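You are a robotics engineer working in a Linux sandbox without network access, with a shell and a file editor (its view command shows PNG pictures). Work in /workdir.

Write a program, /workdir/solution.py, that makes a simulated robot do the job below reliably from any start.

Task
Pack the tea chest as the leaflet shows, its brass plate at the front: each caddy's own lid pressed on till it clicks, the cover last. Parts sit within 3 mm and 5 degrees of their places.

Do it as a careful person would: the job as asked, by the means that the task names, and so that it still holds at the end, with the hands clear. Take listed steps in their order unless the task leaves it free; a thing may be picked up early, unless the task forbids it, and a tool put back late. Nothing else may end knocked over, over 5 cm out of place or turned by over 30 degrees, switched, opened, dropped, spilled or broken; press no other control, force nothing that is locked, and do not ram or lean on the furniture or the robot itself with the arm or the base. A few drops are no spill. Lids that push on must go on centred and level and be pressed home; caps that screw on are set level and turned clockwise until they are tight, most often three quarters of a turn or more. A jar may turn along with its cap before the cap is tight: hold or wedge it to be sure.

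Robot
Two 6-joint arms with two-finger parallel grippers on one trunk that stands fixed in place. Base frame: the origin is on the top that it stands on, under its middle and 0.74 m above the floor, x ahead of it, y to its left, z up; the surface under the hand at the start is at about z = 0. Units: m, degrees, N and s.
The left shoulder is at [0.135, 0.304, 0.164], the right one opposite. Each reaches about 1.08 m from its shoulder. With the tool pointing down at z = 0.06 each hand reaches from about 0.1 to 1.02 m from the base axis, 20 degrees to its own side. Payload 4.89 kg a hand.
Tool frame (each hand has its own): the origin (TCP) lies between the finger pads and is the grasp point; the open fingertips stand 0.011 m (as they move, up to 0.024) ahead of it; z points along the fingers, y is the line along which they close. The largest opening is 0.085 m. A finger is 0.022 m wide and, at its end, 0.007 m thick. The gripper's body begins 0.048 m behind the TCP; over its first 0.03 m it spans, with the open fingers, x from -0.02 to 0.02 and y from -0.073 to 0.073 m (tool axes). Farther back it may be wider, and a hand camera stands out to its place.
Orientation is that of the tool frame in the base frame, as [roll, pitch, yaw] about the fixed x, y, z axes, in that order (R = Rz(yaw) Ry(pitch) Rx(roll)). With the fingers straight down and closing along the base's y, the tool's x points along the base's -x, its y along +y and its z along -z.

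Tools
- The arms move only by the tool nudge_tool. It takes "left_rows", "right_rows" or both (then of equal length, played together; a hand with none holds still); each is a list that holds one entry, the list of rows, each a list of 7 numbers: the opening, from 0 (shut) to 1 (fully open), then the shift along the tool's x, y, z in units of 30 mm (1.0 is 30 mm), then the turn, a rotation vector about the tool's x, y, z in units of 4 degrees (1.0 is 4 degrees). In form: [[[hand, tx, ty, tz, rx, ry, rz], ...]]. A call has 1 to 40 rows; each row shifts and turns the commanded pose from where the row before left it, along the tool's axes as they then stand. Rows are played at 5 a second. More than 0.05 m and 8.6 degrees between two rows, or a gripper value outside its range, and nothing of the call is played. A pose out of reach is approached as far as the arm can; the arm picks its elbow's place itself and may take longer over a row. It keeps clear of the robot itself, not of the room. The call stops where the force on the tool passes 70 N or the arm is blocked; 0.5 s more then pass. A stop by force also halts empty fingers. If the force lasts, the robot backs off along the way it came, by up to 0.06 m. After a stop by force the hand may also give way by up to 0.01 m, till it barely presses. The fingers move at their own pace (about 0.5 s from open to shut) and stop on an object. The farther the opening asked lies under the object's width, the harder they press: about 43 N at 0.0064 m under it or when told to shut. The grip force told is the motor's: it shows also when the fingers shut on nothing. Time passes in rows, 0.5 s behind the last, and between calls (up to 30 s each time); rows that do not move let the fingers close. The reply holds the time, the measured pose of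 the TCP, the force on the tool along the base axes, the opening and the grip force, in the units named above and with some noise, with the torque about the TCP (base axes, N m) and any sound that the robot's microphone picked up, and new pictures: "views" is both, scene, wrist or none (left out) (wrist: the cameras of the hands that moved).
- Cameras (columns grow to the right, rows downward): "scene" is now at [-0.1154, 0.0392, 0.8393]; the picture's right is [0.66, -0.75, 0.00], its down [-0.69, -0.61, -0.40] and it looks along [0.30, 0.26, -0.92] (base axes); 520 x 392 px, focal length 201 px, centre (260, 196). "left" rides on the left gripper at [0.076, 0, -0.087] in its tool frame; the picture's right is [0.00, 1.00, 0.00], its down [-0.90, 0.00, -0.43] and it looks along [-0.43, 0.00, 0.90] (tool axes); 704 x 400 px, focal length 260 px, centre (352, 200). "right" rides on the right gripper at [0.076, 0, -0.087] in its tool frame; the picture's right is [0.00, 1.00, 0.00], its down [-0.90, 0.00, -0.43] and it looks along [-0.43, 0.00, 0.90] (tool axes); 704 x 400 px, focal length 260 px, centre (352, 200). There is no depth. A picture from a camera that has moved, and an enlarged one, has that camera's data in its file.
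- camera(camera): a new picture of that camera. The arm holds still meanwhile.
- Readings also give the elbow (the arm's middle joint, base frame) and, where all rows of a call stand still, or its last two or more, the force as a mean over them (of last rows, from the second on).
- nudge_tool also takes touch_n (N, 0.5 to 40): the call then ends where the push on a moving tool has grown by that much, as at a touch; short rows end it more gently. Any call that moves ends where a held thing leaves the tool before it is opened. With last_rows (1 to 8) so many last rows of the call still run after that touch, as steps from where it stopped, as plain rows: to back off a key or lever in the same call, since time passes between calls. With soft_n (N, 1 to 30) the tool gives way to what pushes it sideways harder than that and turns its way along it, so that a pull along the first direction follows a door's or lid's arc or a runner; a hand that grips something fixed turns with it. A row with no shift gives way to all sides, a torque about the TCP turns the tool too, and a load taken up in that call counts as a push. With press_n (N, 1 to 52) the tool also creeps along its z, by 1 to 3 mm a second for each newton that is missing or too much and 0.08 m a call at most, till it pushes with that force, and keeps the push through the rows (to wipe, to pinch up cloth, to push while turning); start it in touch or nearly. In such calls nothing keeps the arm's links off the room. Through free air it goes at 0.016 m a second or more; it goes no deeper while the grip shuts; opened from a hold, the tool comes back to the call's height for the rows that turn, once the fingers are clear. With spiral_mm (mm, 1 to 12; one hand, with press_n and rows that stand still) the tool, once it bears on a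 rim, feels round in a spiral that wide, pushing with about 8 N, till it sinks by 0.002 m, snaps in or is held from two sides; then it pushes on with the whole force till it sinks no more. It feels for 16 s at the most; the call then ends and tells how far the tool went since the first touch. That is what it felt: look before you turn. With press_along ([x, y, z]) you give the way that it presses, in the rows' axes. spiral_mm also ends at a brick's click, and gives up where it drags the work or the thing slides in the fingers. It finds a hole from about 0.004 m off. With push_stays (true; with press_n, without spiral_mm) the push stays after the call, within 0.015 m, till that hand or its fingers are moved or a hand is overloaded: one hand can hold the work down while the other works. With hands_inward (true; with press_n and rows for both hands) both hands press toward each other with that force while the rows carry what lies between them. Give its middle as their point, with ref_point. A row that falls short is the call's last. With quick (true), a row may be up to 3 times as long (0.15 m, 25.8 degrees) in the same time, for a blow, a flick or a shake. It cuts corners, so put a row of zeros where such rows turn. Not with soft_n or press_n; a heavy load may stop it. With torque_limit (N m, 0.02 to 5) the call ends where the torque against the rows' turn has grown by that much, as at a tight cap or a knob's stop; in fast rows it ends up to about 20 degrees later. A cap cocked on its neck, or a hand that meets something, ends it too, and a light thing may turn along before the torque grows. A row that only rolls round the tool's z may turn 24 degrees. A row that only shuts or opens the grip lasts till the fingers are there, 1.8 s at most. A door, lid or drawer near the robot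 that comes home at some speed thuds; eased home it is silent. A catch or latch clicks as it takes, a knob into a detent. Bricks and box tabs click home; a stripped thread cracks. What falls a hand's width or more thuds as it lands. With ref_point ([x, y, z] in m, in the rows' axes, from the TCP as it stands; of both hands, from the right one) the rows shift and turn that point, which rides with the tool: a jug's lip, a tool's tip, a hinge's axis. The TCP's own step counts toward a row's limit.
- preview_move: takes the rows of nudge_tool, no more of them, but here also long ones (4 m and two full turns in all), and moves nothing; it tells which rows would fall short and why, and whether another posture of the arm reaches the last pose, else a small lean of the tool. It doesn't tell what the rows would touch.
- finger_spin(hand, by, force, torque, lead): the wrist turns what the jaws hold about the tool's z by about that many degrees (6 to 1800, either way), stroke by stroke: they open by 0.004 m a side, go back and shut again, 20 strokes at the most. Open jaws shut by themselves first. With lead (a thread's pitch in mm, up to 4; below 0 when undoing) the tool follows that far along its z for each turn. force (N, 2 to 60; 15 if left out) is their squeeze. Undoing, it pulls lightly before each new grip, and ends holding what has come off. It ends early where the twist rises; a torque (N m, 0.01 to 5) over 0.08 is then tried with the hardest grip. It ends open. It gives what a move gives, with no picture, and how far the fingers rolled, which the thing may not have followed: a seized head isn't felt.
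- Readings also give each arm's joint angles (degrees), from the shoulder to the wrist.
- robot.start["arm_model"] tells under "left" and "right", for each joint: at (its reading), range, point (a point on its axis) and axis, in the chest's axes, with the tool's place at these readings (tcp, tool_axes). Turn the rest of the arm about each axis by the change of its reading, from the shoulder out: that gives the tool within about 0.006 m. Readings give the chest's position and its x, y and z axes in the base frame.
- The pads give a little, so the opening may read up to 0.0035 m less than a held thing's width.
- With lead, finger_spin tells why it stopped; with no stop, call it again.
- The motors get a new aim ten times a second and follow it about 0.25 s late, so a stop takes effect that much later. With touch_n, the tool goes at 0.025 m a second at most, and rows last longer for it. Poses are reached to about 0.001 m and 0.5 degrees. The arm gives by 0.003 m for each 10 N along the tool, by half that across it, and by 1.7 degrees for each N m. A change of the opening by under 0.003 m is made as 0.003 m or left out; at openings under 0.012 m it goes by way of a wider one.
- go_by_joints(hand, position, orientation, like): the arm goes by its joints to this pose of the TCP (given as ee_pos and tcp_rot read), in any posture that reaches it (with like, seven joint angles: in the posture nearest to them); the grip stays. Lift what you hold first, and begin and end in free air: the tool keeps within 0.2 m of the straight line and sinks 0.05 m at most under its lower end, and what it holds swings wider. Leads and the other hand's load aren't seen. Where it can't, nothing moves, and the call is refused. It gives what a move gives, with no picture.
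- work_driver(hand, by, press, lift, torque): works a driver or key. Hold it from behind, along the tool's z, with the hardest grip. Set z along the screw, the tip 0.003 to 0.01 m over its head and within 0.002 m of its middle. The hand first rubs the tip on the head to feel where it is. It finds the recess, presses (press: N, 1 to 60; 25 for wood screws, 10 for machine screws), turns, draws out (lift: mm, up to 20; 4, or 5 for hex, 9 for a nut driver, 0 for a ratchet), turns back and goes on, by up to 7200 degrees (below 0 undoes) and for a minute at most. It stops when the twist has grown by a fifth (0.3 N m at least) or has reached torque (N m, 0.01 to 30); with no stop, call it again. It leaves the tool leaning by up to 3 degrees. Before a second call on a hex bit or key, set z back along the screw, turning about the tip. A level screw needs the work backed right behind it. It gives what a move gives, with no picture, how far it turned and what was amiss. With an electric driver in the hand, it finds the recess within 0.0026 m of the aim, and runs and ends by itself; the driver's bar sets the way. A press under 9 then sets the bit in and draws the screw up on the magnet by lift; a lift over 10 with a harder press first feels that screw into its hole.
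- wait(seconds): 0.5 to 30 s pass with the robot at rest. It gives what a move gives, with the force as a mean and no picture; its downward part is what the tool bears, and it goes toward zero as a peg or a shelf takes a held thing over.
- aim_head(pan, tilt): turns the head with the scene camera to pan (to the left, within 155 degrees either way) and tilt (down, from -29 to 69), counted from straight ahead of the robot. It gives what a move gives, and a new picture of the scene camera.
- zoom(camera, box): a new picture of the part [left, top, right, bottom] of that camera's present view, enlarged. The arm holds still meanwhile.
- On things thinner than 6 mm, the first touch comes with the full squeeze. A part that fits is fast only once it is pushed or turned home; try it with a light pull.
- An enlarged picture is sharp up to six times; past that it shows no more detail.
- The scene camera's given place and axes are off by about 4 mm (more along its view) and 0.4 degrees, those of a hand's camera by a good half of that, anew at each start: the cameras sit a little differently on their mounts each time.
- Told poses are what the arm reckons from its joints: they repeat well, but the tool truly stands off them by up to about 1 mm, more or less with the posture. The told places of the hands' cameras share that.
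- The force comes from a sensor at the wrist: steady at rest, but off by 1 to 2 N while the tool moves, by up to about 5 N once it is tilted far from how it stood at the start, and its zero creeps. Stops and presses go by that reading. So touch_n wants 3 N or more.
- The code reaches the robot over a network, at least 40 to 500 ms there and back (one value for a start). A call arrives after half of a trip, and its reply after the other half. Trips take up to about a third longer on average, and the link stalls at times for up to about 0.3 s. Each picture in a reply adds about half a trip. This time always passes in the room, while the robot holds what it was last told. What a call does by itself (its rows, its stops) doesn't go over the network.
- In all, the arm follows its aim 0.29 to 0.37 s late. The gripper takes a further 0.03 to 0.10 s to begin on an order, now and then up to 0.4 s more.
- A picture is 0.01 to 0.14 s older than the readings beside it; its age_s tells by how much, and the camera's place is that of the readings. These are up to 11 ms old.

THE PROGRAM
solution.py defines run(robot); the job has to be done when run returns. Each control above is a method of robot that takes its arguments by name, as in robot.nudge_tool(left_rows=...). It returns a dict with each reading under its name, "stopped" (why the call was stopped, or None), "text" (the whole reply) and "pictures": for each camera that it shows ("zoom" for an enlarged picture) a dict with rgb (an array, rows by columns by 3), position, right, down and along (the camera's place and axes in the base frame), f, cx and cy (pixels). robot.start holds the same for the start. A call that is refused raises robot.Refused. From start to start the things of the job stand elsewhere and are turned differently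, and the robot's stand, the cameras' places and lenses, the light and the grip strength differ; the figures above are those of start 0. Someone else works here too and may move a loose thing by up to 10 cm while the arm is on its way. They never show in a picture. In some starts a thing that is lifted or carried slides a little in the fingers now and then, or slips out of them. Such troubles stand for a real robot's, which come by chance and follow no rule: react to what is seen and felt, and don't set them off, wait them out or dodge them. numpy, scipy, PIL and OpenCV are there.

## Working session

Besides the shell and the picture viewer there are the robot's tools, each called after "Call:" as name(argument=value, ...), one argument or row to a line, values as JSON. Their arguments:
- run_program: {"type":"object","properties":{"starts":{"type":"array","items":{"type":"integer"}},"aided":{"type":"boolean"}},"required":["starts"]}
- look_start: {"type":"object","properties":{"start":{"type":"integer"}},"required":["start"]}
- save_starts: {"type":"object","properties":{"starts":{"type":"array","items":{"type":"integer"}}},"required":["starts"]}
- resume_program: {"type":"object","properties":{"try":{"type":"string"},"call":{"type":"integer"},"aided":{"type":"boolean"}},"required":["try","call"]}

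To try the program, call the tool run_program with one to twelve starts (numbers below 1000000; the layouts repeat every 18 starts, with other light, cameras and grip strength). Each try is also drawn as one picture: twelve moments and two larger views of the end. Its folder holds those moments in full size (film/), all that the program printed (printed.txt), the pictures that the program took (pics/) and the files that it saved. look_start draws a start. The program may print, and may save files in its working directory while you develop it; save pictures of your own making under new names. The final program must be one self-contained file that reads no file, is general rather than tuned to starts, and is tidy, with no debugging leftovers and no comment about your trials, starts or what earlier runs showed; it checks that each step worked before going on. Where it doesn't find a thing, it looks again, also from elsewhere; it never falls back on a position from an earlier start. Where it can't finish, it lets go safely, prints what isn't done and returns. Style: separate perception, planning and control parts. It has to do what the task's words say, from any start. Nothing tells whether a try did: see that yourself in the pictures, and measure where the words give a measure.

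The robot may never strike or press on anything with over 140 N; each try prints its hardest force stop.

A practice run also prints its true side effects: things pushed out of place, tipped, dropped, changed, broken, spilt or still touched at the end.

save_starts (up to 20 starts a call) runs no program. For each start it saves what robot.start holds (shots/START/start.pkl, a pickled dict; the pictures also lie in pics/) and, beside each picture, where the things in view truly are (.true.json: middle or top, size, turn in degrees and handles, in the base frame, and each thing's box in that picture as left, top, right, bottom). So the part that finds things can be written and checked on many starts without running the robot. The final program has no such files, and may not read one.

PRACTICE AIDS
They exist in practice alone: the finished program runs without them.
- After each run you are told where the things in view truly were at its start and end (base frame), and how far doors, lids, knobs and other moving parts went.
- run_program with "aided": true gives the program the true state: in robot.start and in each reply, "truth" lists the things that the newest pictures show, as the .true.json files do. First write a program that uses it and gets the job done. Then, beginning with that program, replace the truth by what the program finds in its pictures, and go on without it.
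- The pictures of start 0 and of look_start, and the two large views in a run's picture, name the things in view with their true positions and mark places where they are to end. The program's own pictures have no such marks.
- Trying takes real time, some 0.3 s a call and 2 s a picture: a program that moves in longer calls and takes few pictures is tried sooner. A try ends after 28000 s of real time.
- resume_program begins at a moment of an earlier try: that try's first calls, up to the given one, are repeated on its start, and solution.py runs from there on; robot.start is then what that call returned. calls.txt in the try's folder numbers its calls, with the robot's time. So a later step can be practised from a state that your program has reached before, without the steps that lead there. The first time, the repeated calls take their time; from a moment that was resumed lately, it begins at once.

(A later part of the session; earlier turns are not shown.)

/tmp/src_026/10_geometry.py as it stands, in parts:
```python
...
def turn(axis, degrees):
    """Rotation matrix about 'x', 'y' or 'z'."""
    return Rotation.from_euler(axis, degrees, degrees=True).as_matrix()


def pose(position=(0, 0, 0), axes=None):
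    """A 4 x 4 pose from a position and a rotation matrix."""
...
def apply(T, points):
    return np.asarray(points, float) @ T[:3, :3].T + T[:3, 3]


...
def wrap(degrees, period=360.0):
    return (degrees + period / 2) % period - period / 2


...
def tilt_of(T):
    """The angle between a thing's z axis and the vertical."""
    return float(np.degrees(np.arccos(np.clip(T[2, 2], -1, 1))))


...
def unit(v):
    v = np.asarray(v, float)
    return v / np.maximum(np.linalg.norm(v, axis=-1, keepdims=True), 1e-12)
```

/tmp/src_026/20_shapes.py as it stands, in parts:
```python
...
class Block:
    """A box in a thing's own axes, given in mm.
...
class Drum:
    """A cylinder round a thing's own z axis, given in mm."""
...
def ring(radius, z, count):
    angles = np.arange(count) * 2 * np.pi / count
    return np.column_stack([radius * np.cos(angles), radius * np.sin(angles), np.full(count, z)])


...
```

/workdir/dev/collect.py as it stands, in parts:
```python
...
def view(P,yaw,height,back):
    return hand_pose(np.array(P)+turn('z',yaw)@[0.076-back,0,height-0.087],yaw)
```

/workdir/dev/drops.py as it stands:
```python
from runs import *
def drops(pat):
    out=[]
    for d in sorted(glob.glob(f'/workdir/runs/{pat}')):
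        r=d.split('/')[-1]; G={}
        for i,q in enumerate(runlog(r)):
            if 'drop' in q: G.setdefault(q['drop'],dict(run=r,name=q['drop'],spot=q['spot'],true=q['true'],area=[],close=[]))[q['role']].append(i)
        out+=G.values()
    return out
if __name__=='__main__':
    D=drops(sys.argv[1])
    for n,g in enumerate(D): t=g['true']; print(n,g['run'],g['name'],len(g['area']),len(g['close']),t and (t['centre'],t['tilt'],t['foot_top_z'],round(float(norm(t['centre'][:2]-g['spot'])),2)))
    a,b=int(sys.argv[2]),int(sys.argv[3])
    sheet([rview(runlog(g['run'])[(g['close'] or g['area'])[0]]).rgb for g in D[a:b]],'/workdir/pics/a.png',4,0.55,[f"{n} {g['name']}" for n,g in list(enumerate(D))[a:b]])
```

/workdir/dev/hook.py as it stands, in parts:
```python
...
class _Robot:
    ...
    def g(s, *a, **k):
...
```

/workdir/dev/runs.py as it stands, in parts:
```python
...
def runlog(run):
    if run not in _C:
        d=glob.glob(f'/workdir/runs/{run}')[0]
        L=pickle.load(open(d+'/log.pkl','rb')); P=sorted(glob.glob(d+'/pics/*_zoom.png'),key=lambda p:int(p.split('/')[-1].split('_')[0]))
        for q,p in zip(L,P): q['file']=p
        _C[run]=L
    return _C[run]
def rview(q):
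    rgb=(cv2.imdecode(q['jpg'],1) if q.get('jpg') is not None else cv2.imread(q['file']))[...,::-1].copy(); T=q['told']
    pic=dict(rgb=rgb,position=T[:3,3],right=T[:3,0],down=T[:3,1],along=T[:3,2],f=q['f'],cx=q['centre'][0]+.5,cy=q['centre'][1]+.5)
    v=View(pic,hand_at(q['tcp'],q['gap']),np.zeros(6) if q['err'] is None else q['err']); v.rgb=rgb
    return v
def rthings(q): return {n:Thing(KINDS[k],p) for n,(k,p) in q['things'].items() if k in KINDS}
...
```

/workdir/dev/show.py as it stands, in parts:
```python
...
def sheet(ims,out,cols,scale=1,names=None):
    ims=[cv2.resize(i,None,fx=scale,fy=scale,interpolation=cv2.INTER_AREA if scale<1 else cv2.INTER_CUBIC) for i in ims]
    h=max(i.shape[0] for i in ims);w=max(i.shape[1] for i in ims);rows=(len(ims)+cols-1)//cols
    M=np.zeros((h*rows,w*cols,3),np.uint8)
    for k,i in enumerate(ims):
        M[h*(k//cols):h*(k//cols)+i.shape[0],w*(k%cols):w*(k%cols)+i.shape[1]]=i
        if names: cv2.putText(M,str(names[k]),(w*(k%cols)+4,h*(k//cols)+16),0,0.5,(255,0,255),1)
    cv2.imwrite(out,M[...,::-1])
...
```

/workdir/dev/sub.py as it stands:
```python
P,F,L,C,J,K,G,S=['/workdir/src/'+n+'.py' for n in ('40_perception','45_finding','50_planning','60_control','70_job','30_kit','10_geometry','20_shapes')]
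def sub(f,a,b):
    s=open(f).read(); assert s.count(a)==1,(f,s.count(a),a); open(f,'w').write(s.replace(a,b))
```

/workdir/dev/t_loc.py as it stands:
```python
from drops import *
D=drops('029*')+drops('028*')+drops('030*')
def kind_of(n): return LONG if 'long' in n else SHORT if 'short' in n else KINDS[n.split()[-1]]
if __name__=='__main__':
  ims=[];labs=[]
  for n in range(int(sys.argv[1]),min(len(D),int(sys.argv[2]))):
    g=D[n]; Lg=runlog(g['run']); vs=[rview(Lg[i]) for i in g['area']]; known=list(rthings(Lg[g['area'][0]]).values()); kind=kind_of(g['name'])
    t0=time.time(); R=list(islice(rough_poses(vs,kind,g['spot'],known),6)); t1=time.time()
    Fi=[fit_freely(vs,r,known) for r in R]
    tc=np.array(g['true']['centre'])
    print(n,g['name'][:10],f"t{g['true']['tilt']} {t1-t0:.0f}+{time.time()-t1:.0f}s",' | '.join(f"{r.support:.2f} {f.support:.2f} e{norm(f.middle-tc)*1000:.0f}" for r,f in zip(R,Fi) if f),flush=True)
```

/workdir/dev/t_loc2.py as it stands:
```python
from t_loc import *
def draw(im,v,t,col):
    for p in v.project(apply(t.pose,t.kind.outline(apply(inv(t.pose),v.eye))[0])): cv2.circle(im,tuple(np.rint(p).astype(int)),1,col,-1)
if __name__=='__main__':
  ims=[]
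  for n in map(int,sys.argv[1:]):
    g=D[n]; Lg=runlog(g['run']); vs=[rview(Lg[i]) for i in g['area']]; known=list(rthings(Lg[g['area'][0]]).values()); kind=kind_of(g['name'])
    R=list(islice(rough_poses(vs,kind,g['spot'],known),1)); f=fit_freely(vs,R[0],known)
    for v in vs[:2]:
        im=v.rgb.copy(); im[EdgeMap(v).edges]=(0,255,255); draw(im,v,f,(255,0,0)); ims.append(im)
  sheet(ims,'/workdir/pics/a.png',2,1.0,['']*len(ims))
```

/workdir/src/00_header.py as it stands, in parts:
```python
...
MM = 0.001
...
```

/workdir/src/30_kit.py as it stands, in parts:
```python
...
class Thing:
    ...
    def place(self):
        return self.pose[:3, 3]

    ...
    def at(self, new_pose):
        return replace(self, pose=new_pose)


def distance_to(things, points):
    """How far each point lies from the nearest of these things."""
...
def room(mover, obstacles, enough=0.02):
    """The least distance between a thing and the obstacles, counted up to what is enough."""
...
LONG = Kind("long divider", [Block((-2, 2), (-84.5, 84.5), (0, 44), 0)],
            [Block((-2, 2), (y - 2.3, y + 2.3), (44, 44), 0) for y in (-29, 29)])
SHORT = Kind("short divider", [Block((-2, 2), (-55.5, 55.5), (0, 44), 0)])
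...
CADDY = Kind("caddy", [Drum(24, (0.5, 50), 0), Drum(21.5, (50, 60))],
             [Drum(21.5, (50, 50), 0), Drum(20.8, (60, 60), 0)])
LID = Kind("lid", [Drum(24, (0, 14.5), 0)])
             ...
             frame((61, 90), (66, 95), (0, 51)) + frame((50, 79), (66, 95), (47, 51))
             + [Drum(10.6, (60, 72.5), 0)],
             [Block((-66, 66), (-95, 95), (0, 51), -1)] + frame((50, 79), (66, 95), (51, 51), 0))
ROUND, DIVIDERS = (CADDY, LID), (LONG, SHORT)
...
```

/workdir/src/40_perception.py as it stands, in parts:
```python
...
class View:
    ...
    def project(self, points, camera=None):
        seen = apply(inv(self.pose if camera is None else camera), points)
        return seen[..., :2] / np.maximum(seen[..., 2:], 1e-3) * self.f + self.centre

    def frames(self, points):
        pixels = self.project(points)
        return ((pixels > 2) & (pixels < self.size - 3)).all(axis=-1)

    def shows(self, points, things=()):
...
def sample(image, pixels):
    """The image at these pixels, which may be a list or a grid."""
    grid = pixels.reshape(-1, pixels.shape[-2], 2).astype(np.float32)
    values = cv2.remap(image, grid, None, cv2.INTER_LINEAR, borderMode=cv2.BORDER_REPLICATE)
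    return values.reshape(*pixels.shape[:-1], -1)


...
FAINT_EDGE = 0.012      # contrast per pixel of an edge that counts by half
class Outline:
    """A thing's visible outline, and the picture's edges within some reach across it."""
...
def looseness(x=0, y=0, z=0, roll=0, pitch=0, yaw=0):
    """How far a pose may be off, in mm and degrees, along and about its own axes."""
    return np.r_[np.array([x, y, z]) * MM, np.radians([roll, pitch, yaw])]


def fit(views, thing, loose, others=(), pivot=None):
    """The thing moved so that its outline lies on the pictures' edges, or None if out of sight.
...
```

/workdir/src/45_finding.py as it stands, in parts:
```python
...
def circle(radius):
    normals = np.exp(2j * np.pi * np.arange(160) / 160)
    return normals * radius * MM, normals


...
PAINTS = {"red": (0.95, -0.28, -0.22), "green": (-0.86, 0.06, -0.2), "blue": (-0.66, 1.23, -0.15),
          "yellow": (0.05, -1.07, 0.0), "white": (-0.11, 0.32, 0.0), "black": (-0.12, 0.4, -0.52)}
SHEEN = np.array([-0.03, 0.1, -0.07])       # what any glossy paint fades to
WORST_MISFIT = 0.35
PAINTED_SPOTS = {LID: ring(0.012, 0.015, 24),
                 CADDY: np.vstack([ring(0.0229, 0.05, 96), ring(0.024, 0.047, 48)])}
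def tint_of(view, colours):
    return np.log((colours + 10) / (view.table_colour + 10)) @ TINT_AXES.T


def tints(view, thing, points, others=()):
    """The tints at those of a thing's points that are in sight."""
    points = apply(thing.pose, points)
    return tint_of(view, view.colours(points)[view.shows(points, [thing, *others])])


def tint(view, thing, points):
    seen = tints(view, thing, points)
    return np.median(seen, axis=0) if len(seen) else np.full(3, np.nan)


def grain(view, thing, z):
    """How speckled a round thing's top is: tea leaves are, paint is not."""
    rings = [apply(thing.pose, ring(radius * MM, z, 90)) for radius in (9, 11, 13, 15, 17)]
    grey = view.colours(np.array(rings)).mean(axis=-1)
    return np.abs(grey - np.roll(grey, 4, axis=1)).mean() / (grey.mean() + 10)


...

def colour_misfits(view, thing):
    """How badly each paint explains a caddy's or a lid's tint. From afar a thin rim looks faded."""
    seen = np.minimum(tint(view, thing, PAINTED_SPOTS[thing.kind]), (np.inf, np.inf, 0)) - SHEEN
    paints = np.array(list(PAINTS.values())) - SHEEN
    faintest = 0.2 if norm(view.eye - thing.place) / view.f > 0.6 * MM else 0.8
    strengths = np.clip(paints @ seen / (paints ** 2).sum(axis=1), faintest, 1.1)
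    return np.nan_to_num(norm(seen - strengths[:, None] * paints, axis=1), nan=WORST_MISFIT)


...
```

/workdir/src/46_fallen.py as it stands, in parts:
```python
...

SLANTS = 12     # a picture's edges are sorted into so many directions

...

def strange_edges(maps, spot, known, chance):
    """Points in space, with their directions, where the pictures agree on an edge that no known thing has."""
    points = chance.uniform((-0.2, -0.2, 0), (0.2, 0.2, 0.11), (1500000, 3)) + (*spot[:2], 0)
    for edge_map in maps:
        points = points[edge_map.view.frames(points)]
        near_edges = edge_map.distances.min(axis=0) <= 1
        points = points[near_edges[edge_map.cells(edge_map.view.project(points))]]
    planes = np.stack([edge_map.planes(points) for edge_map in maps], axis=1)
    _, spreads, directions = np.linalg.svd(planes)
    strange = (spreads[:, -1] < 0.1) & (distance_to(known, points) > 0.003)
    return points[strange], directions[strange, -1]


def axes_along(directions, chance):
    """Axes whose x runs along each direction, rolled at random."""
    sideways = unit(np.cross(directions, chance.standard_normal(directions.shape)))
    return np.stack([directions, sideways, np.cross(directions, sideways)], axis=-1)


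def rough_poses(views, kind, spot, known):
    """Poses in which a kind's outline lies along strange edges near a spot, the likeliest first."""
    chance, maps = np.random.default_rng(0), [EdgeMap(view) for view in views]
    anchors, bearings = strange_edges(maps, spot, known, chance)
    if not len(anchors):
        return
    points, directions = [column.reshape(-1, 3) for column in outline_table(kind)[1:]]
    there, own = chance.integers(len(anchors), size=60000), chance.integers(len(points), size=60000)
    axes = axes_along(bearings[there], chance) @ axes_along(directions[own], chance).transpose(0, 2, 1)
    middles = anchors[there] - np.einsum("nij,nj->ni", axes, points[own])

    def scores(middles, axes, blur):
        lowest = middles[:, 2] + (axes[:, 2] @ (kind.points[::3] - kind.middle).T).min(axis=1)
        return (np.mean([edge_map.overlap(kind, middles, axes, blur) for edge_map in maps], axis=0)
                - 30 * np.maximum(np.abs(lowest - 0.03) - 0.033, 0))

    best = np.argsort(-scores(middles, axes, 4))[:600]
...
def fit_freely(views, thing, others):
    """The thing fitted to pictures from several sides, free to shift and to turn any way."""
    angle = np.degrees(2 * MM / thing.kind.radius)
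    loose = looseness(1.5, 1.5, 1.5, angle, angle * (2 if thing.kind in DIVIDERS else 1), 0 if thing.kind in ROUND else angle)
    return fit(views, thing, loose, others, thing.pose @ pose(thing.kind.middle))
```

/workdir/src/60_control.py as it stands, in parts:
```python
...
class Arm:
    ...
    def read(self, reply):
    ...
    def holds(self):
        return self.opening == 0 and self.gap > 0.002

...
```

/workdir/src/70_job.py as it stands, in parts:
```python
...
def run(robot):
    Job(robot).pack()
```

```bash
cd /workdir/dev; python3 - <<'E'
from sub import *
FA='/workdir/src/46_fallen.py'
s=open(FA).read()
a=s.index('SLANTS = 12'); b=s.index('def axes_along')
s=s[:a]+'''SLANTS = 24     # a picture's edges are sorted by so many directions of their normals


def slant_of(normals):
    """The number of an image direction, which is given as a complex number."""
    return np.rint(np.angle(normals) * SLANTS / (2 * np.pi)).astype(int) % SLANTS


def distance_from(marked):
    """How many pixels each pixel lies from the nearest marked one."""
    return cv2.distanceTransform(np.uint8(~marked), cv2.DIST_L2, 3).clip(0, 99)


class EdgeMap:
    """The sharp edges in a picture that border on a paint and belong to no known thing."""

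    def __init__(self, view, paint, known):
        self.view = view
        slope = view.contrast[0] + 1j * view.contrast[1]
        power, doubled = (np.abs(slope) ** 2).mean(axis=-1), (slope ** 2).mean(axis=-1)
        self.normals = np.exp(0.5j * np.angle(gaussian_filter(doubled, 1)))
        pixels = np.moveaxis(np.indices(power.shape)[::-1], 0, -1)
        across = np.stack([self.normals.real, self.normals.imag], axis=-1)
        crest = power >= np.maximum(*[sample(power, pixels + side * across)[..., 0] for side in (-1, 1)])
        sharp = power > 1.3 * gaussian_filter(power, 2.5) + 1.5 * FAINT_EDGE ** 2
        straight = np.abs(gaussian_filter(doubled, 2.5)) > 0.6 * gaussian_filter(power, 2.5)
        inward = [np.where(crest & sharp & straight & is_painted(view, sample(view.image, pixels + 2.5 * side * across), paint),
                           slant_of(side * self.normals), np.nan) for side in (-1, 1)]
        explained = self.outlines_of(known)
        self.distances = np.array([
            distance_from((np.abs(wrap(np.array(inward) - slant, SLANTS)) <= 1).any(axis=0)
                          & (distance_from(np.abs(wrap(explained - slant, SLANTS / 2)) <= 2) > 2.5))
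            for slant in range(SLANTS)])

    def outlines_of(self, things):
        """The slant of these things' outlines, at the pixels where they run."""
        slants = np.full(self.normals.shape, np.nan)
        for thing in things:
            outline = Outline(self.view, thing, [other for other in things if other is not thing], 0)
            if len(outline.points):
                slants[self.cells(outline.pixels)] = slant_of(outline.normals @ (1, 1j))
        return slants

    def cells(self, pixels):
        """Rows and columns."""
        return tuple(np.moveaxis(np.clip(np.rint(pixels), 0, self.view.size - 1).astype(int), -1, 0)[::-1])

    def planes(self, points):
        """The normals of the planes through the eye in which the edges seen at these points lie."""
        normals = self.normals[self.cells(self.view.project(points))]
        along = np.column_stack([-normals.imag, normals.real, 0 * normals.real]) @ self.view.pose[:3, :3].T
        return unit(np.cross(points - self.view.eye, along))

    def overlap(self, kind, middles, axes, blur):
        """For each of many poses, the share of a kind's outline that lies on edges."""
        camera = self.view.pose
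        axes, middles = camera[:3, :3].T @ axes, apply(inv(camera), middles)
        ways, points, directions = outline_table(kind)
        nearest = np.argmin(np.einsum("ni,nij->nj", middles, axes) @ ways.T, axis=1)
        points, directions = [column[nearest] @ axes.transpose(0, 2, 1) for column in (points, directions)]
        rays = (points + middles[:, None]) / (points[..., 2:] + middles[:, None, 2:])
        normals = (directions - directions[..., 2:] * rays) @ (1j, -1, 0)
        distances = self.distances[(slant_of(normals), *self.cells(rays[..., :2] * self.view.f + self.view.centre))]
        return np.mean(np.abs(normals) / (1 + (distances / blur) ** 2), axis=1)


@lru_cache
def outline_table(kind):
    """Ways toward an eye, and for each some points of the outline, counted from the middle, with
    the direction in which it runs clockwise there."""
    ways, table = unit(np.random.default_rng(0).standard_normal((300, 3))), []
    for eye in kind.middle + 0.3 * ways:
        points, directions, inward, _ = kind.outline(eye)
        sense = np.sign((np.cross(directions, inward) * (points - eye)).sum(axis=1, keepdims=True))
        table.append(np.array([points - kind.middle, sense * directions])[:, np.linspace(0, len(points) - 1, 30).astype(int)])
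    return ways, *np.swapaxes(table, 0, 1)


def edges_in_space(maps, spot, chance):
    """Points near a spot, with their directions, where two pictures agree on an edge."""
    anywhere = chance.uniform((-0.2, -0.2, 0), (0.2, 0.2, 0.11), (1000000, 3)) + (*spot[:2], 0)
    on_edge = [(edge_map.distances.min(axis=0) <= 1)[edge_map.cells(edge_map.view.project(anywhere))] for edge_map in maps]
    points = anywhere[np.sum(on_edge, axis=0) >= len(maps)]
    _, spreads, directions = np.linalg.svd(np.stack([edge_map.planes(points) for edge_map in maps], axis=1))
    agreed = spreads[:, -1] < 0.1
    return points[agreed], directions[agreed, -1]


'''+s[b:]
s=s.replace('def rough_poses(views, kind, spot, known):','def rough_poses(views, kind, paint, spot, known):').replace('[EdgeMap(view) for view in views]','[EdgeMap(view, paint, known) for view in views]').replace('strange_edges(maps, spot, known, chance)','edges_in_space(maps, spot, chance)')
open(FA,'w').write(s)
sub(F,'''def colour_misfits(view, thing):
    """How badly each paint explains a caddy's or a lid's tint. From afar a thin rim looks faded."""
    seen = np.minimum(tint(view, thing, PAINTED_SPOTS[thing.kind]), (np.inf, np.inf, 0)) - SHEEN
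    paints = np.array(list(PAINTS.values())) - SHEEN
    faintest = 0.2 if norm(view.eye - thing.place) / view.f > 0.6 * MM else 0.8
    strengths = np.clip(paints @ seen / (paints ** 2).sum(axis=1), faintest, 1.1)
    return np.nan_to_num(norm(seen - strengths[:, None] * paints, axis=1), nan=WORST_MISFIT)
''','''def tint_misfits(seen, paints, faintest):
    """How badly paints explain tints, if they may have faded to some share of their strength."""
    seen, paints = np.minimum(seen, (np.inf, np.inf, 0)) - SHEEN, np.array(paints) - SHEEN
    strengths = np.clip((paints * seen).sum(axis=-1) / (paints ** 2).sum(axis=-1), faintest, 1.1)
    return np.nan_to_num(norm(seen - strengths[..., None] * paints, axis=-1), nan=WORST_MISFIT)


def is_painted(view, colours, paint):
    return tint_misfits(tint_of(view, colours), paint, 0.4) < 0.15 + 0.2 * norm(paint)


def colour_misfits(view, thing):
    """How badly each paint explains a caddy's or a lid's tint. From afar a thin rim looks faded."""
    faintest = 0.2 if norm(view.eye - thing.place) / view.f > 0.6 * MM else 0.8
    return tint_misfits(tint(view, thing, PAINTED_SPOTS[thing.kind]), list(PAINTS.values()), faintest)
''')
sub(F,'''SHEEN = np''','''PALE_WOOD, DARK_WOOD = (0.04, -0.08, 0.0), (0.25, 0.1, -0.35)
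SHEEN = np''')
s=open('t_loc.py').read()
s=s.replace("rough_poses(vs,kind,","rough_poses(vs,kind,paint_of(g['name']),").replace("if __name__","def paint_of(n): return PAINTS.get(n.split()[0],PALE_WOOD)\nif __name__").replace(",6))",",5))").replace(" {t1-t0:.0f}+{time.time()-t1:.0f}s","")
open('t_loc.py','w').write(s)
s=open('t_loc2.py').read()
s=s.replace("rough_poses(vs,kind,","rough_poses(vs,kind,paint_of(g['name']),").replace("EdgeMap(v).edges","EdgeMap(v,paint_of(g['name']),known).distances.min(axis=0)==0")
open('t_loc2.py','w').write(s)
E
time python3 t_loc.py 0 41 2>&1 | cut -c1-130 | tail -45
```

```text
0 long divid t108 0.74 0.93 e2 | 0.70 0.93 e2 | 0.69 0.93 e2 | 0.69 0.80 e6 | 0.68 0.93 e2
1 first shor t1 0.57 0.67 e7 | 0.56 0.74 e1 | 0.54 0.72 e10 | 0.54 0.68 e8 | 0.54 0.72 e1
2 second sho t43 0.49 0.71 e23 | 0.49 0.67 e20 | 0.50 0.66 e22 | 0.49 0.67 e21 | 0.48 0.67 e22
3 long divid t89 0.74 0.91 e2 | 0.73 0.91 e2 | 0.72 0.91 e2 | 0.69 0.91 e2 | 0.69 0.90 e2
4 first shor t32 0.64 0.89 e1 | 0.62 0.72 e71 | 0.62 0.72 e71 | 0.62 0.71 e71 | 0.61 0.89 e1
5 second sho t90 0.60 0.93 e2 | 0.59 0.87 e169 | 0.58 0.87 e169 | 0.56 0.78 e255 | 0.57 0.79 e253
6 long divid t90 0.74 0.91 e1 | 0.61 0.91 e1 | 0.60 0.91 e1 | 0.60 0.91 e1 | 0.56 0.69 e15
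7 first shor t75 0.59 0.91 e1 | 0.55 0.91 e1 | 0.52 0.91 e1 | 0.52 0.80 e1 | 0.52 0.90 e1
8 second sho t90 0.83 0.80 e2 | 0.73 0.78 e1 | 0.72 0.85 e1 | 0.71 0.90 e159 | 0.71 0.90 e190
9 long divid t15 0.56 0.45 e177 | 0.52 0.58 e180 | 0.52 0.48 e205 | 0.52 0.46 e195 | 0.49 0.48 e189
10 first shor t90 0.81 0.87 e2 | 0.76 0.84 e2 | 0.70 0.86 e2 | 0.66 0.85 e2 | 0.65 0.86 e2
11 second sho t90 0.71 0.70 e73 | 0.71 0.93 e2 | 0.70 0.93 e2 | 0.70 0.75 e73 | 0.69 0.93 e2
12 first shor t0 0.56 0.67 e14 | 0.56 0.84 e4 | 0.55 0.78 e12 | 0.54 0.82 e4 | 0.54 0.76 e4
13 second sho t90 0.75 0.87 e3 | 0.69 0.88 e3 | 0.68 0.88 e3 | 0.68 0.88 e3 | 0.67 0.88 e3
14 long divid t0 0.56 0.73 e4 | 0.55 0.75 e8 | 0.54 0.74 e2 | 0.53 0.65 e46 | 0.53 0.65 e45
15 first shor t95 0.74 0.97 e2 | 0.73 0.97 e2 | 0.69 0.97 e2 | 0.65 0.97 e2 | 0.64 0.97 e2
16 second sho t80 0.77 0.94 e1 | 0.70 0.92 e2 | 0.67 0.94 e2 | 0.65 0.93 e1 | 0.65 0.93 e1
17 long divid t0 0.54 0.73 e5 | 0.53 0.64 e43 | 0.52 0.67 e43 | 0.51 0.57 e44 | 0.51 0.74 e6
18 first shor t55 0.55 0.76 e39 | 0.54 0.78 e38 | 0.53 0.78 e50 | 0.53 0.76 e50 | 0.53 0.69 e39
19 second sho t144 0.64 0.92 e1 | 0.61 0.92 e1 | 0.60 0.92 e1 | 0.57 0.51 e76 | 0.56 0.42 e73
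20 second sho t0 0.56 0.80 e2 | 0.54 0.65 e10 | 0.53 0.77 e2 | 0.53 0.71 e6 | 0.53 0.75 e6
21 long divid t46 0.56 0.83 e2 | 0.51 0.67 e5 | 0.49 0.77 e2 | 0.48 0.52 e37 | 0.47 0.40 e153
22 first shor t90 0.70 0.93 e1 | 0.69 0.93 e1 | 0.67 0.93 e1 | 0.67 0.93 e1 | 0.65 0.92 e1
23 second sho t81 0.69 0.89 e1 | 0.67 0.88 e1 | 0.65 0.88 e1 | 0.61 0.88 e1 | 0.61 0.88 e1
24 second sho t90 0.81 0.95 e1 | 0.79 0.94 e1 | 0.78 0.94 e1 | 0.75 0.94 e1 | 0.74 0.95 e1
25 second sho t7 0.69 0.84 e82 | 0.61 0.83 e82 | 0.58 0.84 e82 | 0.56 0.84 e82 | 0.53 0.83 e82
26 green cadd t0 0.50 0.74 e2 | 0.48 0.63 e2 | 0.47 0.62 e9 | 0.45 0.69 e2 | 0.44 0.65 e4
27 red caddy t90 0.28 0.46 e289 | 0.28 0.44 e245 | 0.28 0.56 e224 | 0.27 0.49 e295 | 0.27 0.35 e277
28 yellow cad t0 0.48 0.82 e9 | 0.42 0.84 e3 | 0.43 0.84 e3 | 0.42 0.64 e6 | 0.42 0.83 e3
29 green lid t180 0.62 0.73 e147 | 0.56 0.73 e147 | 0.55 0.65 e147 | 0.54 0.75 e147 | 0.54 0.71 e147
30 green cadd t71 
31 red caddy t90 0.35 0.63 e135 | 0.32 0.64 e137 | 0.32 0.51 e140 | 0.32 0.63 e11 | 0.31 0.58 e143
32 yellow cad t141 0.53 0.91 e1 | 0.41 0.86 e1 | 0.39 0.87 e1 | 0.36 0.91 e1 | 0.36 0.46 e2
33 white cadd t90 0.57 0.81 e1 | 0.47 0.80 e1 | 0.46 0.81 e1 | 0.46 0.81 e1 | 0.45 0.61 e10
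34 green cadd t90 0.19 0.47 e288 | 0.18 0.84 e295 | 0.18 0.51 e287 | 0.17 0.60 e290 | 0.16 0.77 e295
35 red caddy t0 0.44 0.78 e7 | 0.39 0.83 e1 | 0.39 0.56 e3 | 0.39 0.83 e1 | 0.38 0.68 e7
36 green cadd t90 0.31 0.56 e10 | 0.31 0.75 e2 | 0.31 0.75 e2 | 0.30 0.52 e12 | 0.28 0.53 e11
37 red caddy t0 0.29 0.64 e1 | 0.29 0.52 e10 | 0.28 0.64 e8 | 0.28 0.67 e10 | 0.28 0.60 e8
38 yellow cad t90 0.51 0.85 e2 | 0.46 0.53 e11 | 0.43 0.82 e1 | 0.40 0.46 e7 | 0.40 0.84 e2
39 blue caddy t90 0.57 0.83 e2 | 0.51 0.82 e2 | 0.45 0.83 e2 | 0.44 0.55 e9 | 0.44 0.54 e9
40 green lid t180 0.46 0.39 e9 | 0.43 0.47 e12 | 0.43 0.61 e4 | 0.43 0.56 e4 | 0.41 0.56 e5
real	2m15.757s
user	3m2.194s
sys	0m13.576s
```

```bash
cd /workdir/dev; sed -i "s/for v in vs\[:2\]:/for v in vs[:3]:/; s/ims.append(im)/c=np.clip(v.project(np.array(g['true']['centre'])),(170,120),(534,280)).astype(int); ims.append(cv2.resize(im[c[1]-120:c[1]+120,c[0]-170:c[0]+170],None,fx=1.5,fy=1.5))/; s/a.png',2,1.0/a.png',3,0.9/" t_loc2.py; python3 t_loc2.py 2 9 18 40 | cut -c1-200
```

```text
(no output)
```

View /workdir/pics/a.png

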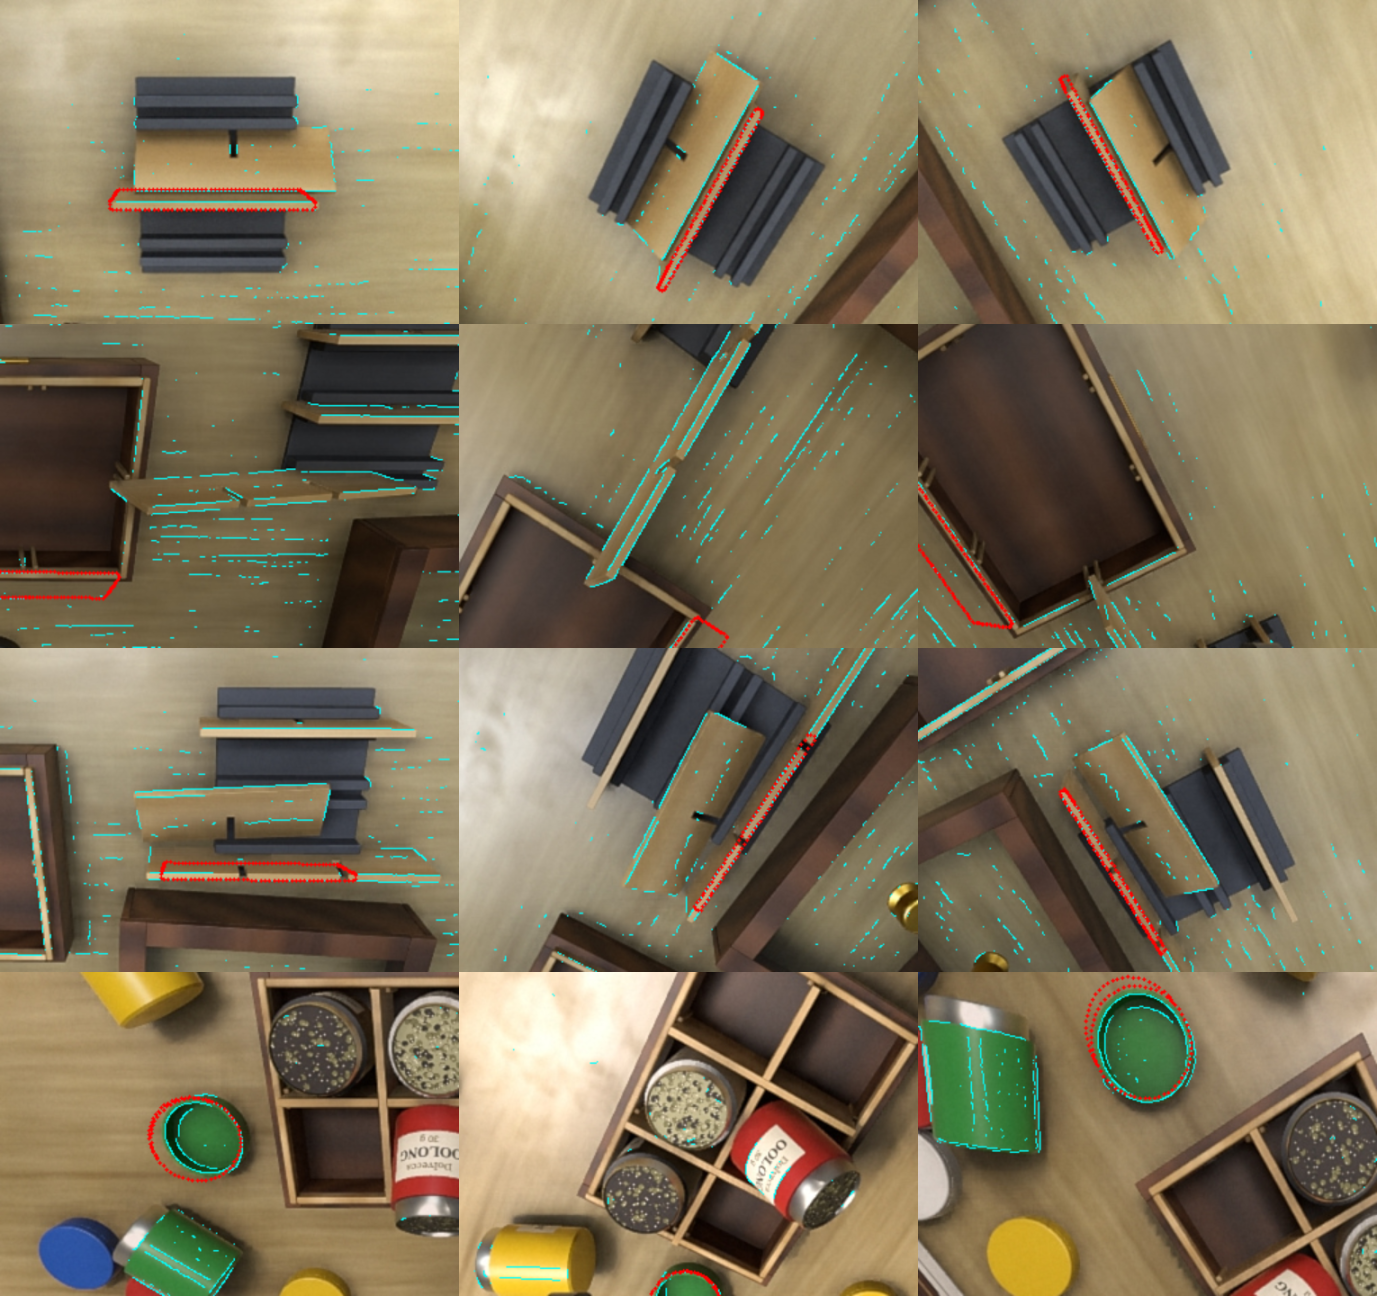

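```bash
cd /workdir/dev; python3 - <<'E'
from sub import *
FA='/workdir/src/46_fallen.py'
sub(FA,'''        distances = self.distances[(slant_of(normals), *self.cells(rays[..., :2] * self.view.f + self.view.centre))]
        return np.mean(np.abs(normals) / (1 + (distances / blur) ** 2), axis=1)
''','''        pixels = rays[..., :2] * self.view.f + self.view.centre
        nearness = 1 / (1 + (self.distances[(slant_of(normals), *self.cells(pixels))] / blur) ** 2)
        return np.mean(np.abs(normals) * np.where(self.view.holds(pixels), nearness, 0.25), axis=1)
''')
sub(P,'''    def frames(self, points):
        pixels = self.project(points)
        return ((pixels > 2) & (pixels < self.size - 3)).all(axis=-1)
''','''    def holds(self, pixels):
        return ((pixels > 2) & (pixels < self.size - 3)).all(axis=-1)

    def frames(self, points):
        return self.holds(self.project(points))
''')
sub(FA,'''        """The normals of the planes through the eye in which the edges seen at these points lie."""
        normals = self.normals[self.cells(self.view.project(points))]
        along = np.column_stack([-normals.imag, normals.real, 0 * normals.real]) @ self.view.pose[:3, :3].T
        return unit(np.cross(points - self.view.eye, along))
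''','''        """The normals of the planes through the eye in which the edges seen at these points lie."""
        normals = self.normals[self.cells(self.view.project(points))] * self.on_edge(points)
        along = np.column_stack([-normals.imag, normals.real, 0 * normals.real]) @ self.view.pose[:3, :3].T
        return unit(np.cross(points - self.view.eye, along))

    def on_edge(self, points):
        pixels = self.view.project(points)
        return self.view.holds(pixels) & (self.distances.min(axis=0) <= 1)[self.cells(pixels)]
''')
s=open(FA).read()
a=s.index('def edges_in_space'); b=s.index('def axes_along')
s=s[:a]+'''def edges_in_space(maps, spot, chance):
    """Points near a spot, with their directions, where all pictures that frame them agree on an edge."""
    points = chance.uniform((-0.25, -0.25, 0), (0.25, 0.25, 0.11), (1500000, 3)) + (*spot[:2], 0)
    for edge_map in maps:
        points = points[edge_map.on_edge(points) | ~edge_map.view.frames(points)]
    _, spreads, directions = np.linalg.svd(np.stack([edge_map.planes(points) for edge_map in maps], axis=1))
    agreed = (spreads[:, 1] > 0.1) & (spreads[:, 2:] < 0.1).all(axis=1)
    return points[agreed], directions[agreed, 2]


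'''+s[b:]
s=s.replace('''    _, spreads, directions = np.linalg.svd''','''    points = points[np.sum([edge_map.view.frames(points) for edge_map in maps], axis=0) > 1]
    _, spreads, directions = np.linalg.svd''')
s+='''

def turned_over(thing):
    middle = pose(thing.kind.middle)
    return thing.at(thing.pose @ middle @ pose(axes=turn("y", 180)) @ inv(middle))


def shows_top(view, thing, others):
    """How plainly a picture shows what marks a thing's top from its foot, from 0 to 1."""
    way = unit(apply(inv(thing.pose), view.eye) - thing.kind.middle)

    def lightness(points):
        return np.sort(np.nan_to_num(tints(view, thing, points, others)[:, 2]))

    if thing.kind in DIVIDERS:
        marks = [[tints(view, thing, [(0.002 * np.sign(way[0]), y + aside, z)], others) for aside in (0, -0.006, 0.006)]
                 for y, z in SLOT_SPOTS[thing.kind]]
        contrasts = [min(norm(slot - left), norm(slot - right)) for slot, left, right in marks
                     if len(slot) and len(left) and len(right)]
        return min(np.sum(contrasts) / len(marks) / 0.08, 1)
    if thing.kind is CADDY and way[2] > 0.4:
        return float(grain(view, thing, 0.058) > 0.055)
    if thing.kind is LID and way[2] < -0.4:
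        wall, floor = lightness(ring(0.0205, 0, 48)), lightness(ring(0.006, 0, 12))
        return float(len(floor) > 0 and np.median(floor) - wall[:12].mean() > 0.1)
    return 0.0


def find_anyhow(views, kind, paint, spot, known):
    """A thing near a spot in whatever attitude it lies, from pictures taken from several sides; or None."""
    def merit(rough, thing):
        tells = [shows_top(view, thing, known) - shows_top(view, turned_over(thing), known) for view in views]
        return rough.support + thing.support + 0.15 * np.mean(tells)

    fitted = [(rough, fit_freely(views, guess, known))
              for rough in islice(rough_poses(views, kind, paint, spot, known), 12)
              for guess in (rough, turned_over(rough))]
    merits = {thing: merit(rough, thing) for rough, thing in fitted if thing and room(thing, known) > -0.003}
    return merits
'''
s=s.replace('''def turned_over''','''SLOT_SPOTS = {LONG: list(product((-0.029, 0.029), np.arange(0.026, 0.042, 0.003))),
              SHORT: list(product((0,), np.arange(0.004, 0.02, 0.003)))}


def turned_over''')
open(FA,'w').write(s)
E
cat > t_loc3.py <<'E'
from t_loc import *
import os
RES={}
extra={}
def desc(M,tc,true):
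    if not M: return 'none',None
    b=max(M,key=M.get); wrong=[m for t,m in M.items() if norm(t.middle-b.middle)>.008]; flip=[m for t,m in M.items() if norm(t.middle-b.middle)<.015 and t.pose[:3,2]@b.pose[:3,2]<-.8]
    return f"m{M[b]:.2f} s{b.support:.2f} e{norm(b.middle-tc)*1000:3.0f} t{tilt_of(b.pose):3.0f} next {max(wrong,default=0):.2f} flip {max(flip,default=0):.2f}",b
for n in eval(sys.argv[1]):
    g=D[n]; Lg=runlog(g['run']); kind=kind_of(g['name']); tc=np.array(g['true']['centre']); out=[]
    for role,spot in (('area',g['spot']),('close',tc)):
        vs=[rview(Lg[i]) for i in g[role]]; W=rthings(Lg[g[role][0]]); W.update(extra.get(g['run'],{}))
        if len(vs)<2: out.append('few'); continue
        for k in list(W):
            if norm(W[k].place[:2]-spot[:2])<.25 and k!='rack':
                f=fit(vs,W[k],looseness(3,3,yaw=0 if W[k].kind in ROUND else 2),[t for j,t in W.items() if j!=k])
                if f and f.support>.6 and W[k].kind not in DIVIDERS: W[k]=f
        d,b=desc(find_anyhow(vs,kind,paint_of(g['name']),spot,list(W.values())),tc,g['true']); out.append(d)
    if b: extra.setdefault(g['run'],{})[g['name']]=b; RES[n]=(g['name'],b.pose,{k:(t.kind.name,t.pose) for k,t in W.items()})
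    print(n,g['name'][:10],f"t{g['true']['tilt']}",' | '.join(out),flush=True)
pickle.dump(RES,open(sys.argv[2],'wb'))
E
export OMP_NUM_THREADS=1 OPENBLAS_NUM_THREADS=1; (python3 t_loc3.py 'range(0,21)' /tmp/r1.pkl >/tmp/o1 2>&1 &  python3 t_loc3.py 'range(21,41)' /tmp/r2.pkl >/tmp/o2 2>&1; wait); cat /tmp/o1 /tmp/o2 | cut -c1-140 | tail -45
```

```text
0 long divid t108 m1.70 s0.93 e  2 t110 next 1.14 flip 1.36 | m132.23 s0.73 e214 t152 next 68.37 flip 132.23
1 first shor t1 m1.51 s0.89 e200 t 75 next 1.39 flip 1.33 | m1.24 s0.69 e  4 t167 next 1.22 flip 1.21
2 second sho t43 m1.56 s0.89 e218 t 74 next 1.25 flip 1.38 | m1.31 s0.78 e 28 t 19 next 1.21 flip 1.28
3 long divid t89 m1.82 s0.91 e  2 t 92 next 0.00 flip 1.53 | m640.98 s0.41 e198 t 97 next 416.37 flip 640.96
4 first shor t32 m1.70 s0.89 e  1 t 32 next 1.48 flip 1.44 | m1.64 s0.88 e  1 t 31 next 1.30 flip 1.37
5 second sho t90 m1.71 s0.93 e  2 t 96 next 1.42 flip 1.43 | m1.64 s0.83 e  3 t 96 next 1.25 flip 1.39
6 long divid t90 m1.77 s0.91 e  1 t 92 next 1.27 flip 1.48 | m1.65 s0.87 e  1 t 91 next 1.20 flip 1.38
7 first shor t75 m1.62 s0.91 e  1 t 76 next 1.29 flip 1.34 | m1.72 s0.90 e  1 t 75 next 1.15 flip 1.45
8 second sho t90 m1.72 s0.85 e  1 t 97 next 1.12 flip 1.44 | m1.71 s0.91 e  2 t 89 next 1.10 flip 1.46
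9 long divid t15 m1.00 s0.52 e170 t177 next 0.83 flip 0.93 | m492.95 s0.14 e222 t141 next 335.05 flip 492.95
10 first shor t90 m1.81 s0.87 e  2 t 97 next 1.37 flip 1.53 | m1.64 s0.83 e  2 t 91 next 1.05 flip 1.38
11 second sho t90 m1.79 s0.93 e  2 t 89 next 1.55 flip 1.53 | m1.76 s0.90 e  2 t 90 next 1.16 flip 1.50
12 first shor t0 m1.34 s0.82 e  4 t 10 next 1.33 flip 1.33 | m1.53 s0.88 e  1 t  0 next 1.28 flip 1.31
13 second sho t90 m1.75 s0.88 e  3 t 83 next 0.00 flip 1.48 | m14.09 s0.39 e182 t 82 next 1.64 flip 14.05
14 long divid t0 m1.32 s0.71 e  4 t  5 next 1.22 flip 1.26 | m5543.09 s0.24 e177 t 38 next 1376.64 flip 5543.03
15 first shor t95 m1.85 s0.97 e  2 t 98 next 0.00 flip 1.58 | m1.73 s0.94 e  1 t 93 next 1.10 flip 1.48
16 second sho t80 m1.79 s0.93 e  1 t 79 next 0.00 flip 1.53 | m1.63 s0.86 e  1 t 80 next 1.07 flip 1.40
17 long divid t0 m1.34 s0.72 e  5 t  9 next 1.22 flip 1.18 | m52.23 s0.43 e193 t 26 next 20.18 flip 52.22
18 first shor t55 m1.34 s0.76 e 75 t166 next 1.30 flip 1.25 | m1.48 s0.90 e  1 t 55 next 1.19 flip 1.21
19 second sho t144 m1.69 s0.92 e  1 t144 next 1.10 flip 1.42 | m1.67 s0.95 e  1 t145 next 1.03 flip 1.42
20 second sho t0 m1.35 s0.80 e  2 t  5 next 1.24 flip 1.28 | m1.26 s0.73 e  8 t166 next 1.22 flip 1.25
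21 long divid t46 m1.47 s0.80 e  2 t 41 next 1.12 flip 1.27 | m1943.93 s0.30 e170 t 97 next 1696.59 flip 1943.91
22 first shor t90 m1.76 s0.92 e  1 t 93 next 0.00 flip 1.48 | m1.60 s0.87 e  1 t 90 next 1.37 flip 1.31
23 second sho t81 m1.70 s0.89 e  1 t 77 next 0.00 flip 1.42 | m1.63 s0.91 e  1 t 82 next 0.00 flip 1.36
24 second sho t90 m1.89 s0.95 e  1 t 92 next 0.00 flip 1.61 | m1.70 s0.87 e  1 t 94 next 1.36 flip 1.44
25 second sho t7 m1.62 s0.84 e 82 t 32 next 1.26 flip 1.35 | m1.52 s0.90 e 83 t 32 next 1.24 flip 1.24
26 green cadd t0 m1.36 s0.73 e  2 t  0 next 1.02 flip 1.02 | m1.51 s0.90 e  2 t  0 next 1.16 flip 1.16
27 red caddy t90 m0.94 s0.58 e  9 t 92 next 0.88 flip 0.62 | m1.21 s0.86 e149 t 49 next 1.18 flip 1.07
28 yellow cad t0 m1.45 s0.82 e  3 t  0 next 0.79 flip 1.09 | m1.45 s0.92 e  2 t  0 next 1.13 flip 1.13
29 green lid t180 m1.16 s0.57 e  5 t162 next 0.98 flip 0.86 | m1.71 s0.92 e  1 t179 next 0.00 flip 1.41
30 green cadd t71 m0.70 s0.45 e 13 t134 next 0.70 flip 0.00 | m1.23 s0.82 e 48 t  2 next 0.00 flip 0.00
31 red caddy t90 m0.94 s0.64 e135 t101 next 0.94 flip 0.87 | few
32 yellow cad t141 m1.42 s0.91 e  1 t142 next 0.93 flip 0.98 | m1.40 s0.86 e  1 t139 next 1.05 flip 1.05
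33 white cadd t90 m1.34 s0.81 e  1 t 88 next 1.05 flip 1.05 | m1.30 s0.83 e  1 t 90 next 1.11 flip 1.11
34 green cadd t90 m0.48 s0.20 e222 t 20 next 0.45 flip 0.47 | m1.24 s0.81 e  1 t 90 next 1.06 flip 0.95
35 red caddy t0 m1.45 s0.83 e  1 t  0 next 1.00 flip 1.10 | m1.41 s0.92 e  1 t  0 next 1.04 flip 1.01
36 green cadd t90 m1.06 s0.75 e  2 t 90 next 0.86 flip 0.84 | m1.27 s0.89 e  2 t 90 next 1.24 flip 1.05
37 red caddy t0 m0.85 s0.57 e200 t143 next 0.75 flip 0.83 | m1.34 s0.91 e  2 t  0 next 1.00 flip 0.96
38 yellow cad t90 m1.34 s0.83 e  2 t 91 next 0.96 flip 0.96 | m1.26 s0.87 e  1 t 90 next 1.13 flip 1.13
39 blue caddy t90 m1.41 s0.82 e  2 t 91 next 1.00 flip 1.02 | m1.36 s0.88 e  1 t 90 next 1.27 flip 1.00
40 green lid t180 m0.88 s0.54 e 93 t 49 next 0.82 flip 0.88 | none
```

```bash
cd /workdir/dev; python3 - <<'E'
from sub import *
FA='/workdir/src/46_fallen.py'
sub(FA,"return np.mean(np.abs(normals) * np.where(","return np.mean(np.minimum(np.abs(normals), 1) * np.where(")
sub(FA,'''        lowest = middles[:, 2] + (axes[:, 2] @ (kind.points[::3] - kind.middle).T).min(axis=1)
        return (np.mean([edge_map.overlap(kind, middles, axes, blur) for edge_map in maps], axis=0)
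                - 30 * np.maximum(np.abs(lowest - 0.03) - 0.033, 0))
''','''        gaps = clearance(middles[:, None] + hull @ axes.transpose(0, 2, 1)).min(axis=1)
        return (np.mean([edge_map.overlap(kind, middles, axes, blur) for edge_map in maps], axis=0)
                - 20 * np.clip(np.abs(gaps) - 0.003, 0, 0.015))
''')
sub(FA,'''    def scores(middles''','''    clearance = clearance_near(spot, known)
    hull = kind.points[::1 + len(kind.points) // 60] - kind.middle

    def scores(middles''')
sub(FA,'''def axes_along''','''def clearance_near(spot, known):
    """A quick function that tells how far points lie from the table and the known things."""
    cell, corner, size = 3 * MM, np.r_[spot[:2] - 0.3, -0.018], np.array([200, 200, 50])
    points = corner + cell * np.indices(size).reshape(3, -1).T
    grid = points[:, 2].copy()
    for thing in known:
        near = norm(points - thing.middle, axis=1) < thing.kind.radius + 0.01
        grid[near] = np.minimum(grid[near], distance_to([thing], points[near]))
    return lambda asked: grid[np.ravel_multi_index(np.rint((asked - corner) / cell).astype(int).T, size, "clip").T]


def axes_along''')
sub(K,'''             + [Drum(10.6, (60, 72.5), 0)],''','''             + [Block((-50, 50), (-79, 79), (48, 50)), Drum(10.6, (60, 72.5), 0)],''') if 0 else None
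E
cat > runloc.sh <<'E'
export OMP_NUM_THREADS=1 OPENBLAS_NUM_THREADS=1; (python3 t_loc3.py "$1" /tmp/r1.pkl >/tmp/o1 2>&1 &  python3 t_loc3.py "$2" /tmp/r2.pkl >/tmp/o2 2>&1; wait); cat /tmp/o1 /tmp/o2 | cut -c1-140 | tail -45
E
bash runloc.sh '[0,1,2,9,12,14,17,18,20,21]' '[26,27,28,29,30,31,36,37,38,39,40]'
```

```text
0 long divid t108 m1.74 s0.93 e  2 t110 next 1.28 flip 1.41 | m1.69 s0.91 e  2 t109 next 1.28 flip 1.42
1 first shor t1 m1.38 s0.80 e  2 t  4 next 1.24 flip 1.29 | m1.27 s0.74 e  7 t 13 next 1.24 flip 1.26
2 second sho t43 m1.18 s0.78 e 22 t  4 next 1.16 flip 1.16 | m1.40 s0.84 e  3 t 38 next 1.36 flip 1.14
9 long divid t15 m1.01 s0.54 e215 t138 next 1.01 flip 1.00 | m1.38 s0.85 e  1 t 15 next 1.23 flip 1.22
12 first shor t0 m1.39 s0.84 e  4 t172 next 1.29 flip 1.34 | m1.51 s0.88 e  1 t  0 next 1.26 flip 1.31
14 long divid t0 m1.33 s0.72 e  9 t175 next 1.29 flip 1.29 | m1.29 s0.71 e  1 t  0 next 1.20 flip 1.18
17 long divid t0 m1.30 s0.71 e  5 t  9 next 1.22 flip 1.21 | m1.37 s0.76 e  6 t 13 next 1.27 flip 1.23
18 first shor t55 m1.42 s0.87 e  2 t 55 next 1.23 flip 1.16 | m1.50 s0.90 e  1 t 55 next 1.01 flip 1.24
20 second sho t0 m1.38 s0.79 e  2 t  4 next 1.20 flip 1.26 | m1.27 s0.72 e  8 t166 next 1.22 flip 1.24
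21 long divid t46 m1.49 s0.80 e  2 t 41 next 1.11 flip 1.29 | m1.37 s0.72 e  1 t 45 next 1.15 flip 1.20
26 green cadd t0 m1.34 s0.73 e  2 t  0 next 1.05 flip 1.04 | m1.53 s0.90 e  2 t  0 next 1.17 flip 1.17
27 red caddy t90 m0.93 s0.59 e  9 t 92 next 0.80 flip 0.61 | m0.94 s0.79 e148 t137 next 0.87 flip 0.91
28 yellow cad t0 m1.43 s0.83 e  3 t  0 next 1.05 flip 1.05 | m1.45 s0.92 e  2 t  0 next 1.13 flip 1.13
29 green lid t180 m1.23 s0.63 e  4 t172 next 1.13 flip 0.93 | m1.72 s0.93 e  1 t179 next 0.83 flip 1.42
30 green cadd t71 m0.70 s0.28 e 17 t 35 next 0.67 flip 0.44 | m1.25 s0.85 e 49 t  0 next 0.00 flip 0.00
31 red caddy t90 m0.99 s0.69 e125 t 99 next 0.97 flip 0.80 | few
36 green cadd t90 m1.05 s0.75 e  2 t 90 next 0.83 flip 0.82 | m1.30 s0.90 e  2 t 90 next 1.30 flip 1.05
37 red caddy t0 m0.84 s0.42 e200 t 33 next 0.70 flip 0.00 | m1.34 s0.91 e  2 t  0 next 0.99 flip 0.98
38 yellow cad t90 m1.30 s0.82 e  2 t 91 next 0.97 flip 0.97 | m1.28 s0.88 e  1 t 90 next 1.13 flip 1.13
39 blue caddy t90 m1.41 s0.83 e  2 t 91 next 1.02 flip 1.02 | m1.36 s0.88 e  1 t 90 next 1.17 flip 1.02
40 green lid t180 m0.81 s0.46 e 72 t124 next 0.79 flip 0.78 | none
```

```bash
cd /workdir/dev; cat > t_loc2.py <<'E'
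from t_loc import *
def draw(im,v,t,col):
    for p in v.project(apply(t.pose,t.kind.outline(apply(inv(t.pose),v.eye))[0])): cv2.circle(im,tuple(np.rint(p).astype(int)),1,col,-1)
if __name__=='__main__':
  ims=[]
  for a in sys.argv[1:]:
    n,role=int(a[:-1]),dict(a='area',c='close')[a[-1]]
    g=D[n]; Lg=runlog(g['run']); vs=[rview(Lg[i]) for i in g[role]]; known=list(rthings(Lg[g[role][0]]).values()); kind=kind_of(g['name'])
    M=find_anyhow(vs,kind,paint_of(g['name']),g['spot'] if role=='area' else np.array(g['true']['centre']),known)
    for v in vs[:3]:
        im=v.rgb.copy(); im[EdgeMap(v,paint_of(g['name']),known).distances.min(axis=0)==0]=(0,255,255)
        for t in known: draw(im,v,t,(255,255,255))
        if M: draw(im,v,max(M,key=M.get),(255,0,255))
        ims.append(im)
  sheet(ims,'/workdir/pics/a.png',3,0.7,['']*len(ims))
E
python3 t_loc2.py 27c 30c 40c 37a 9a | cut -c1-200
```

```text
(no output)
```

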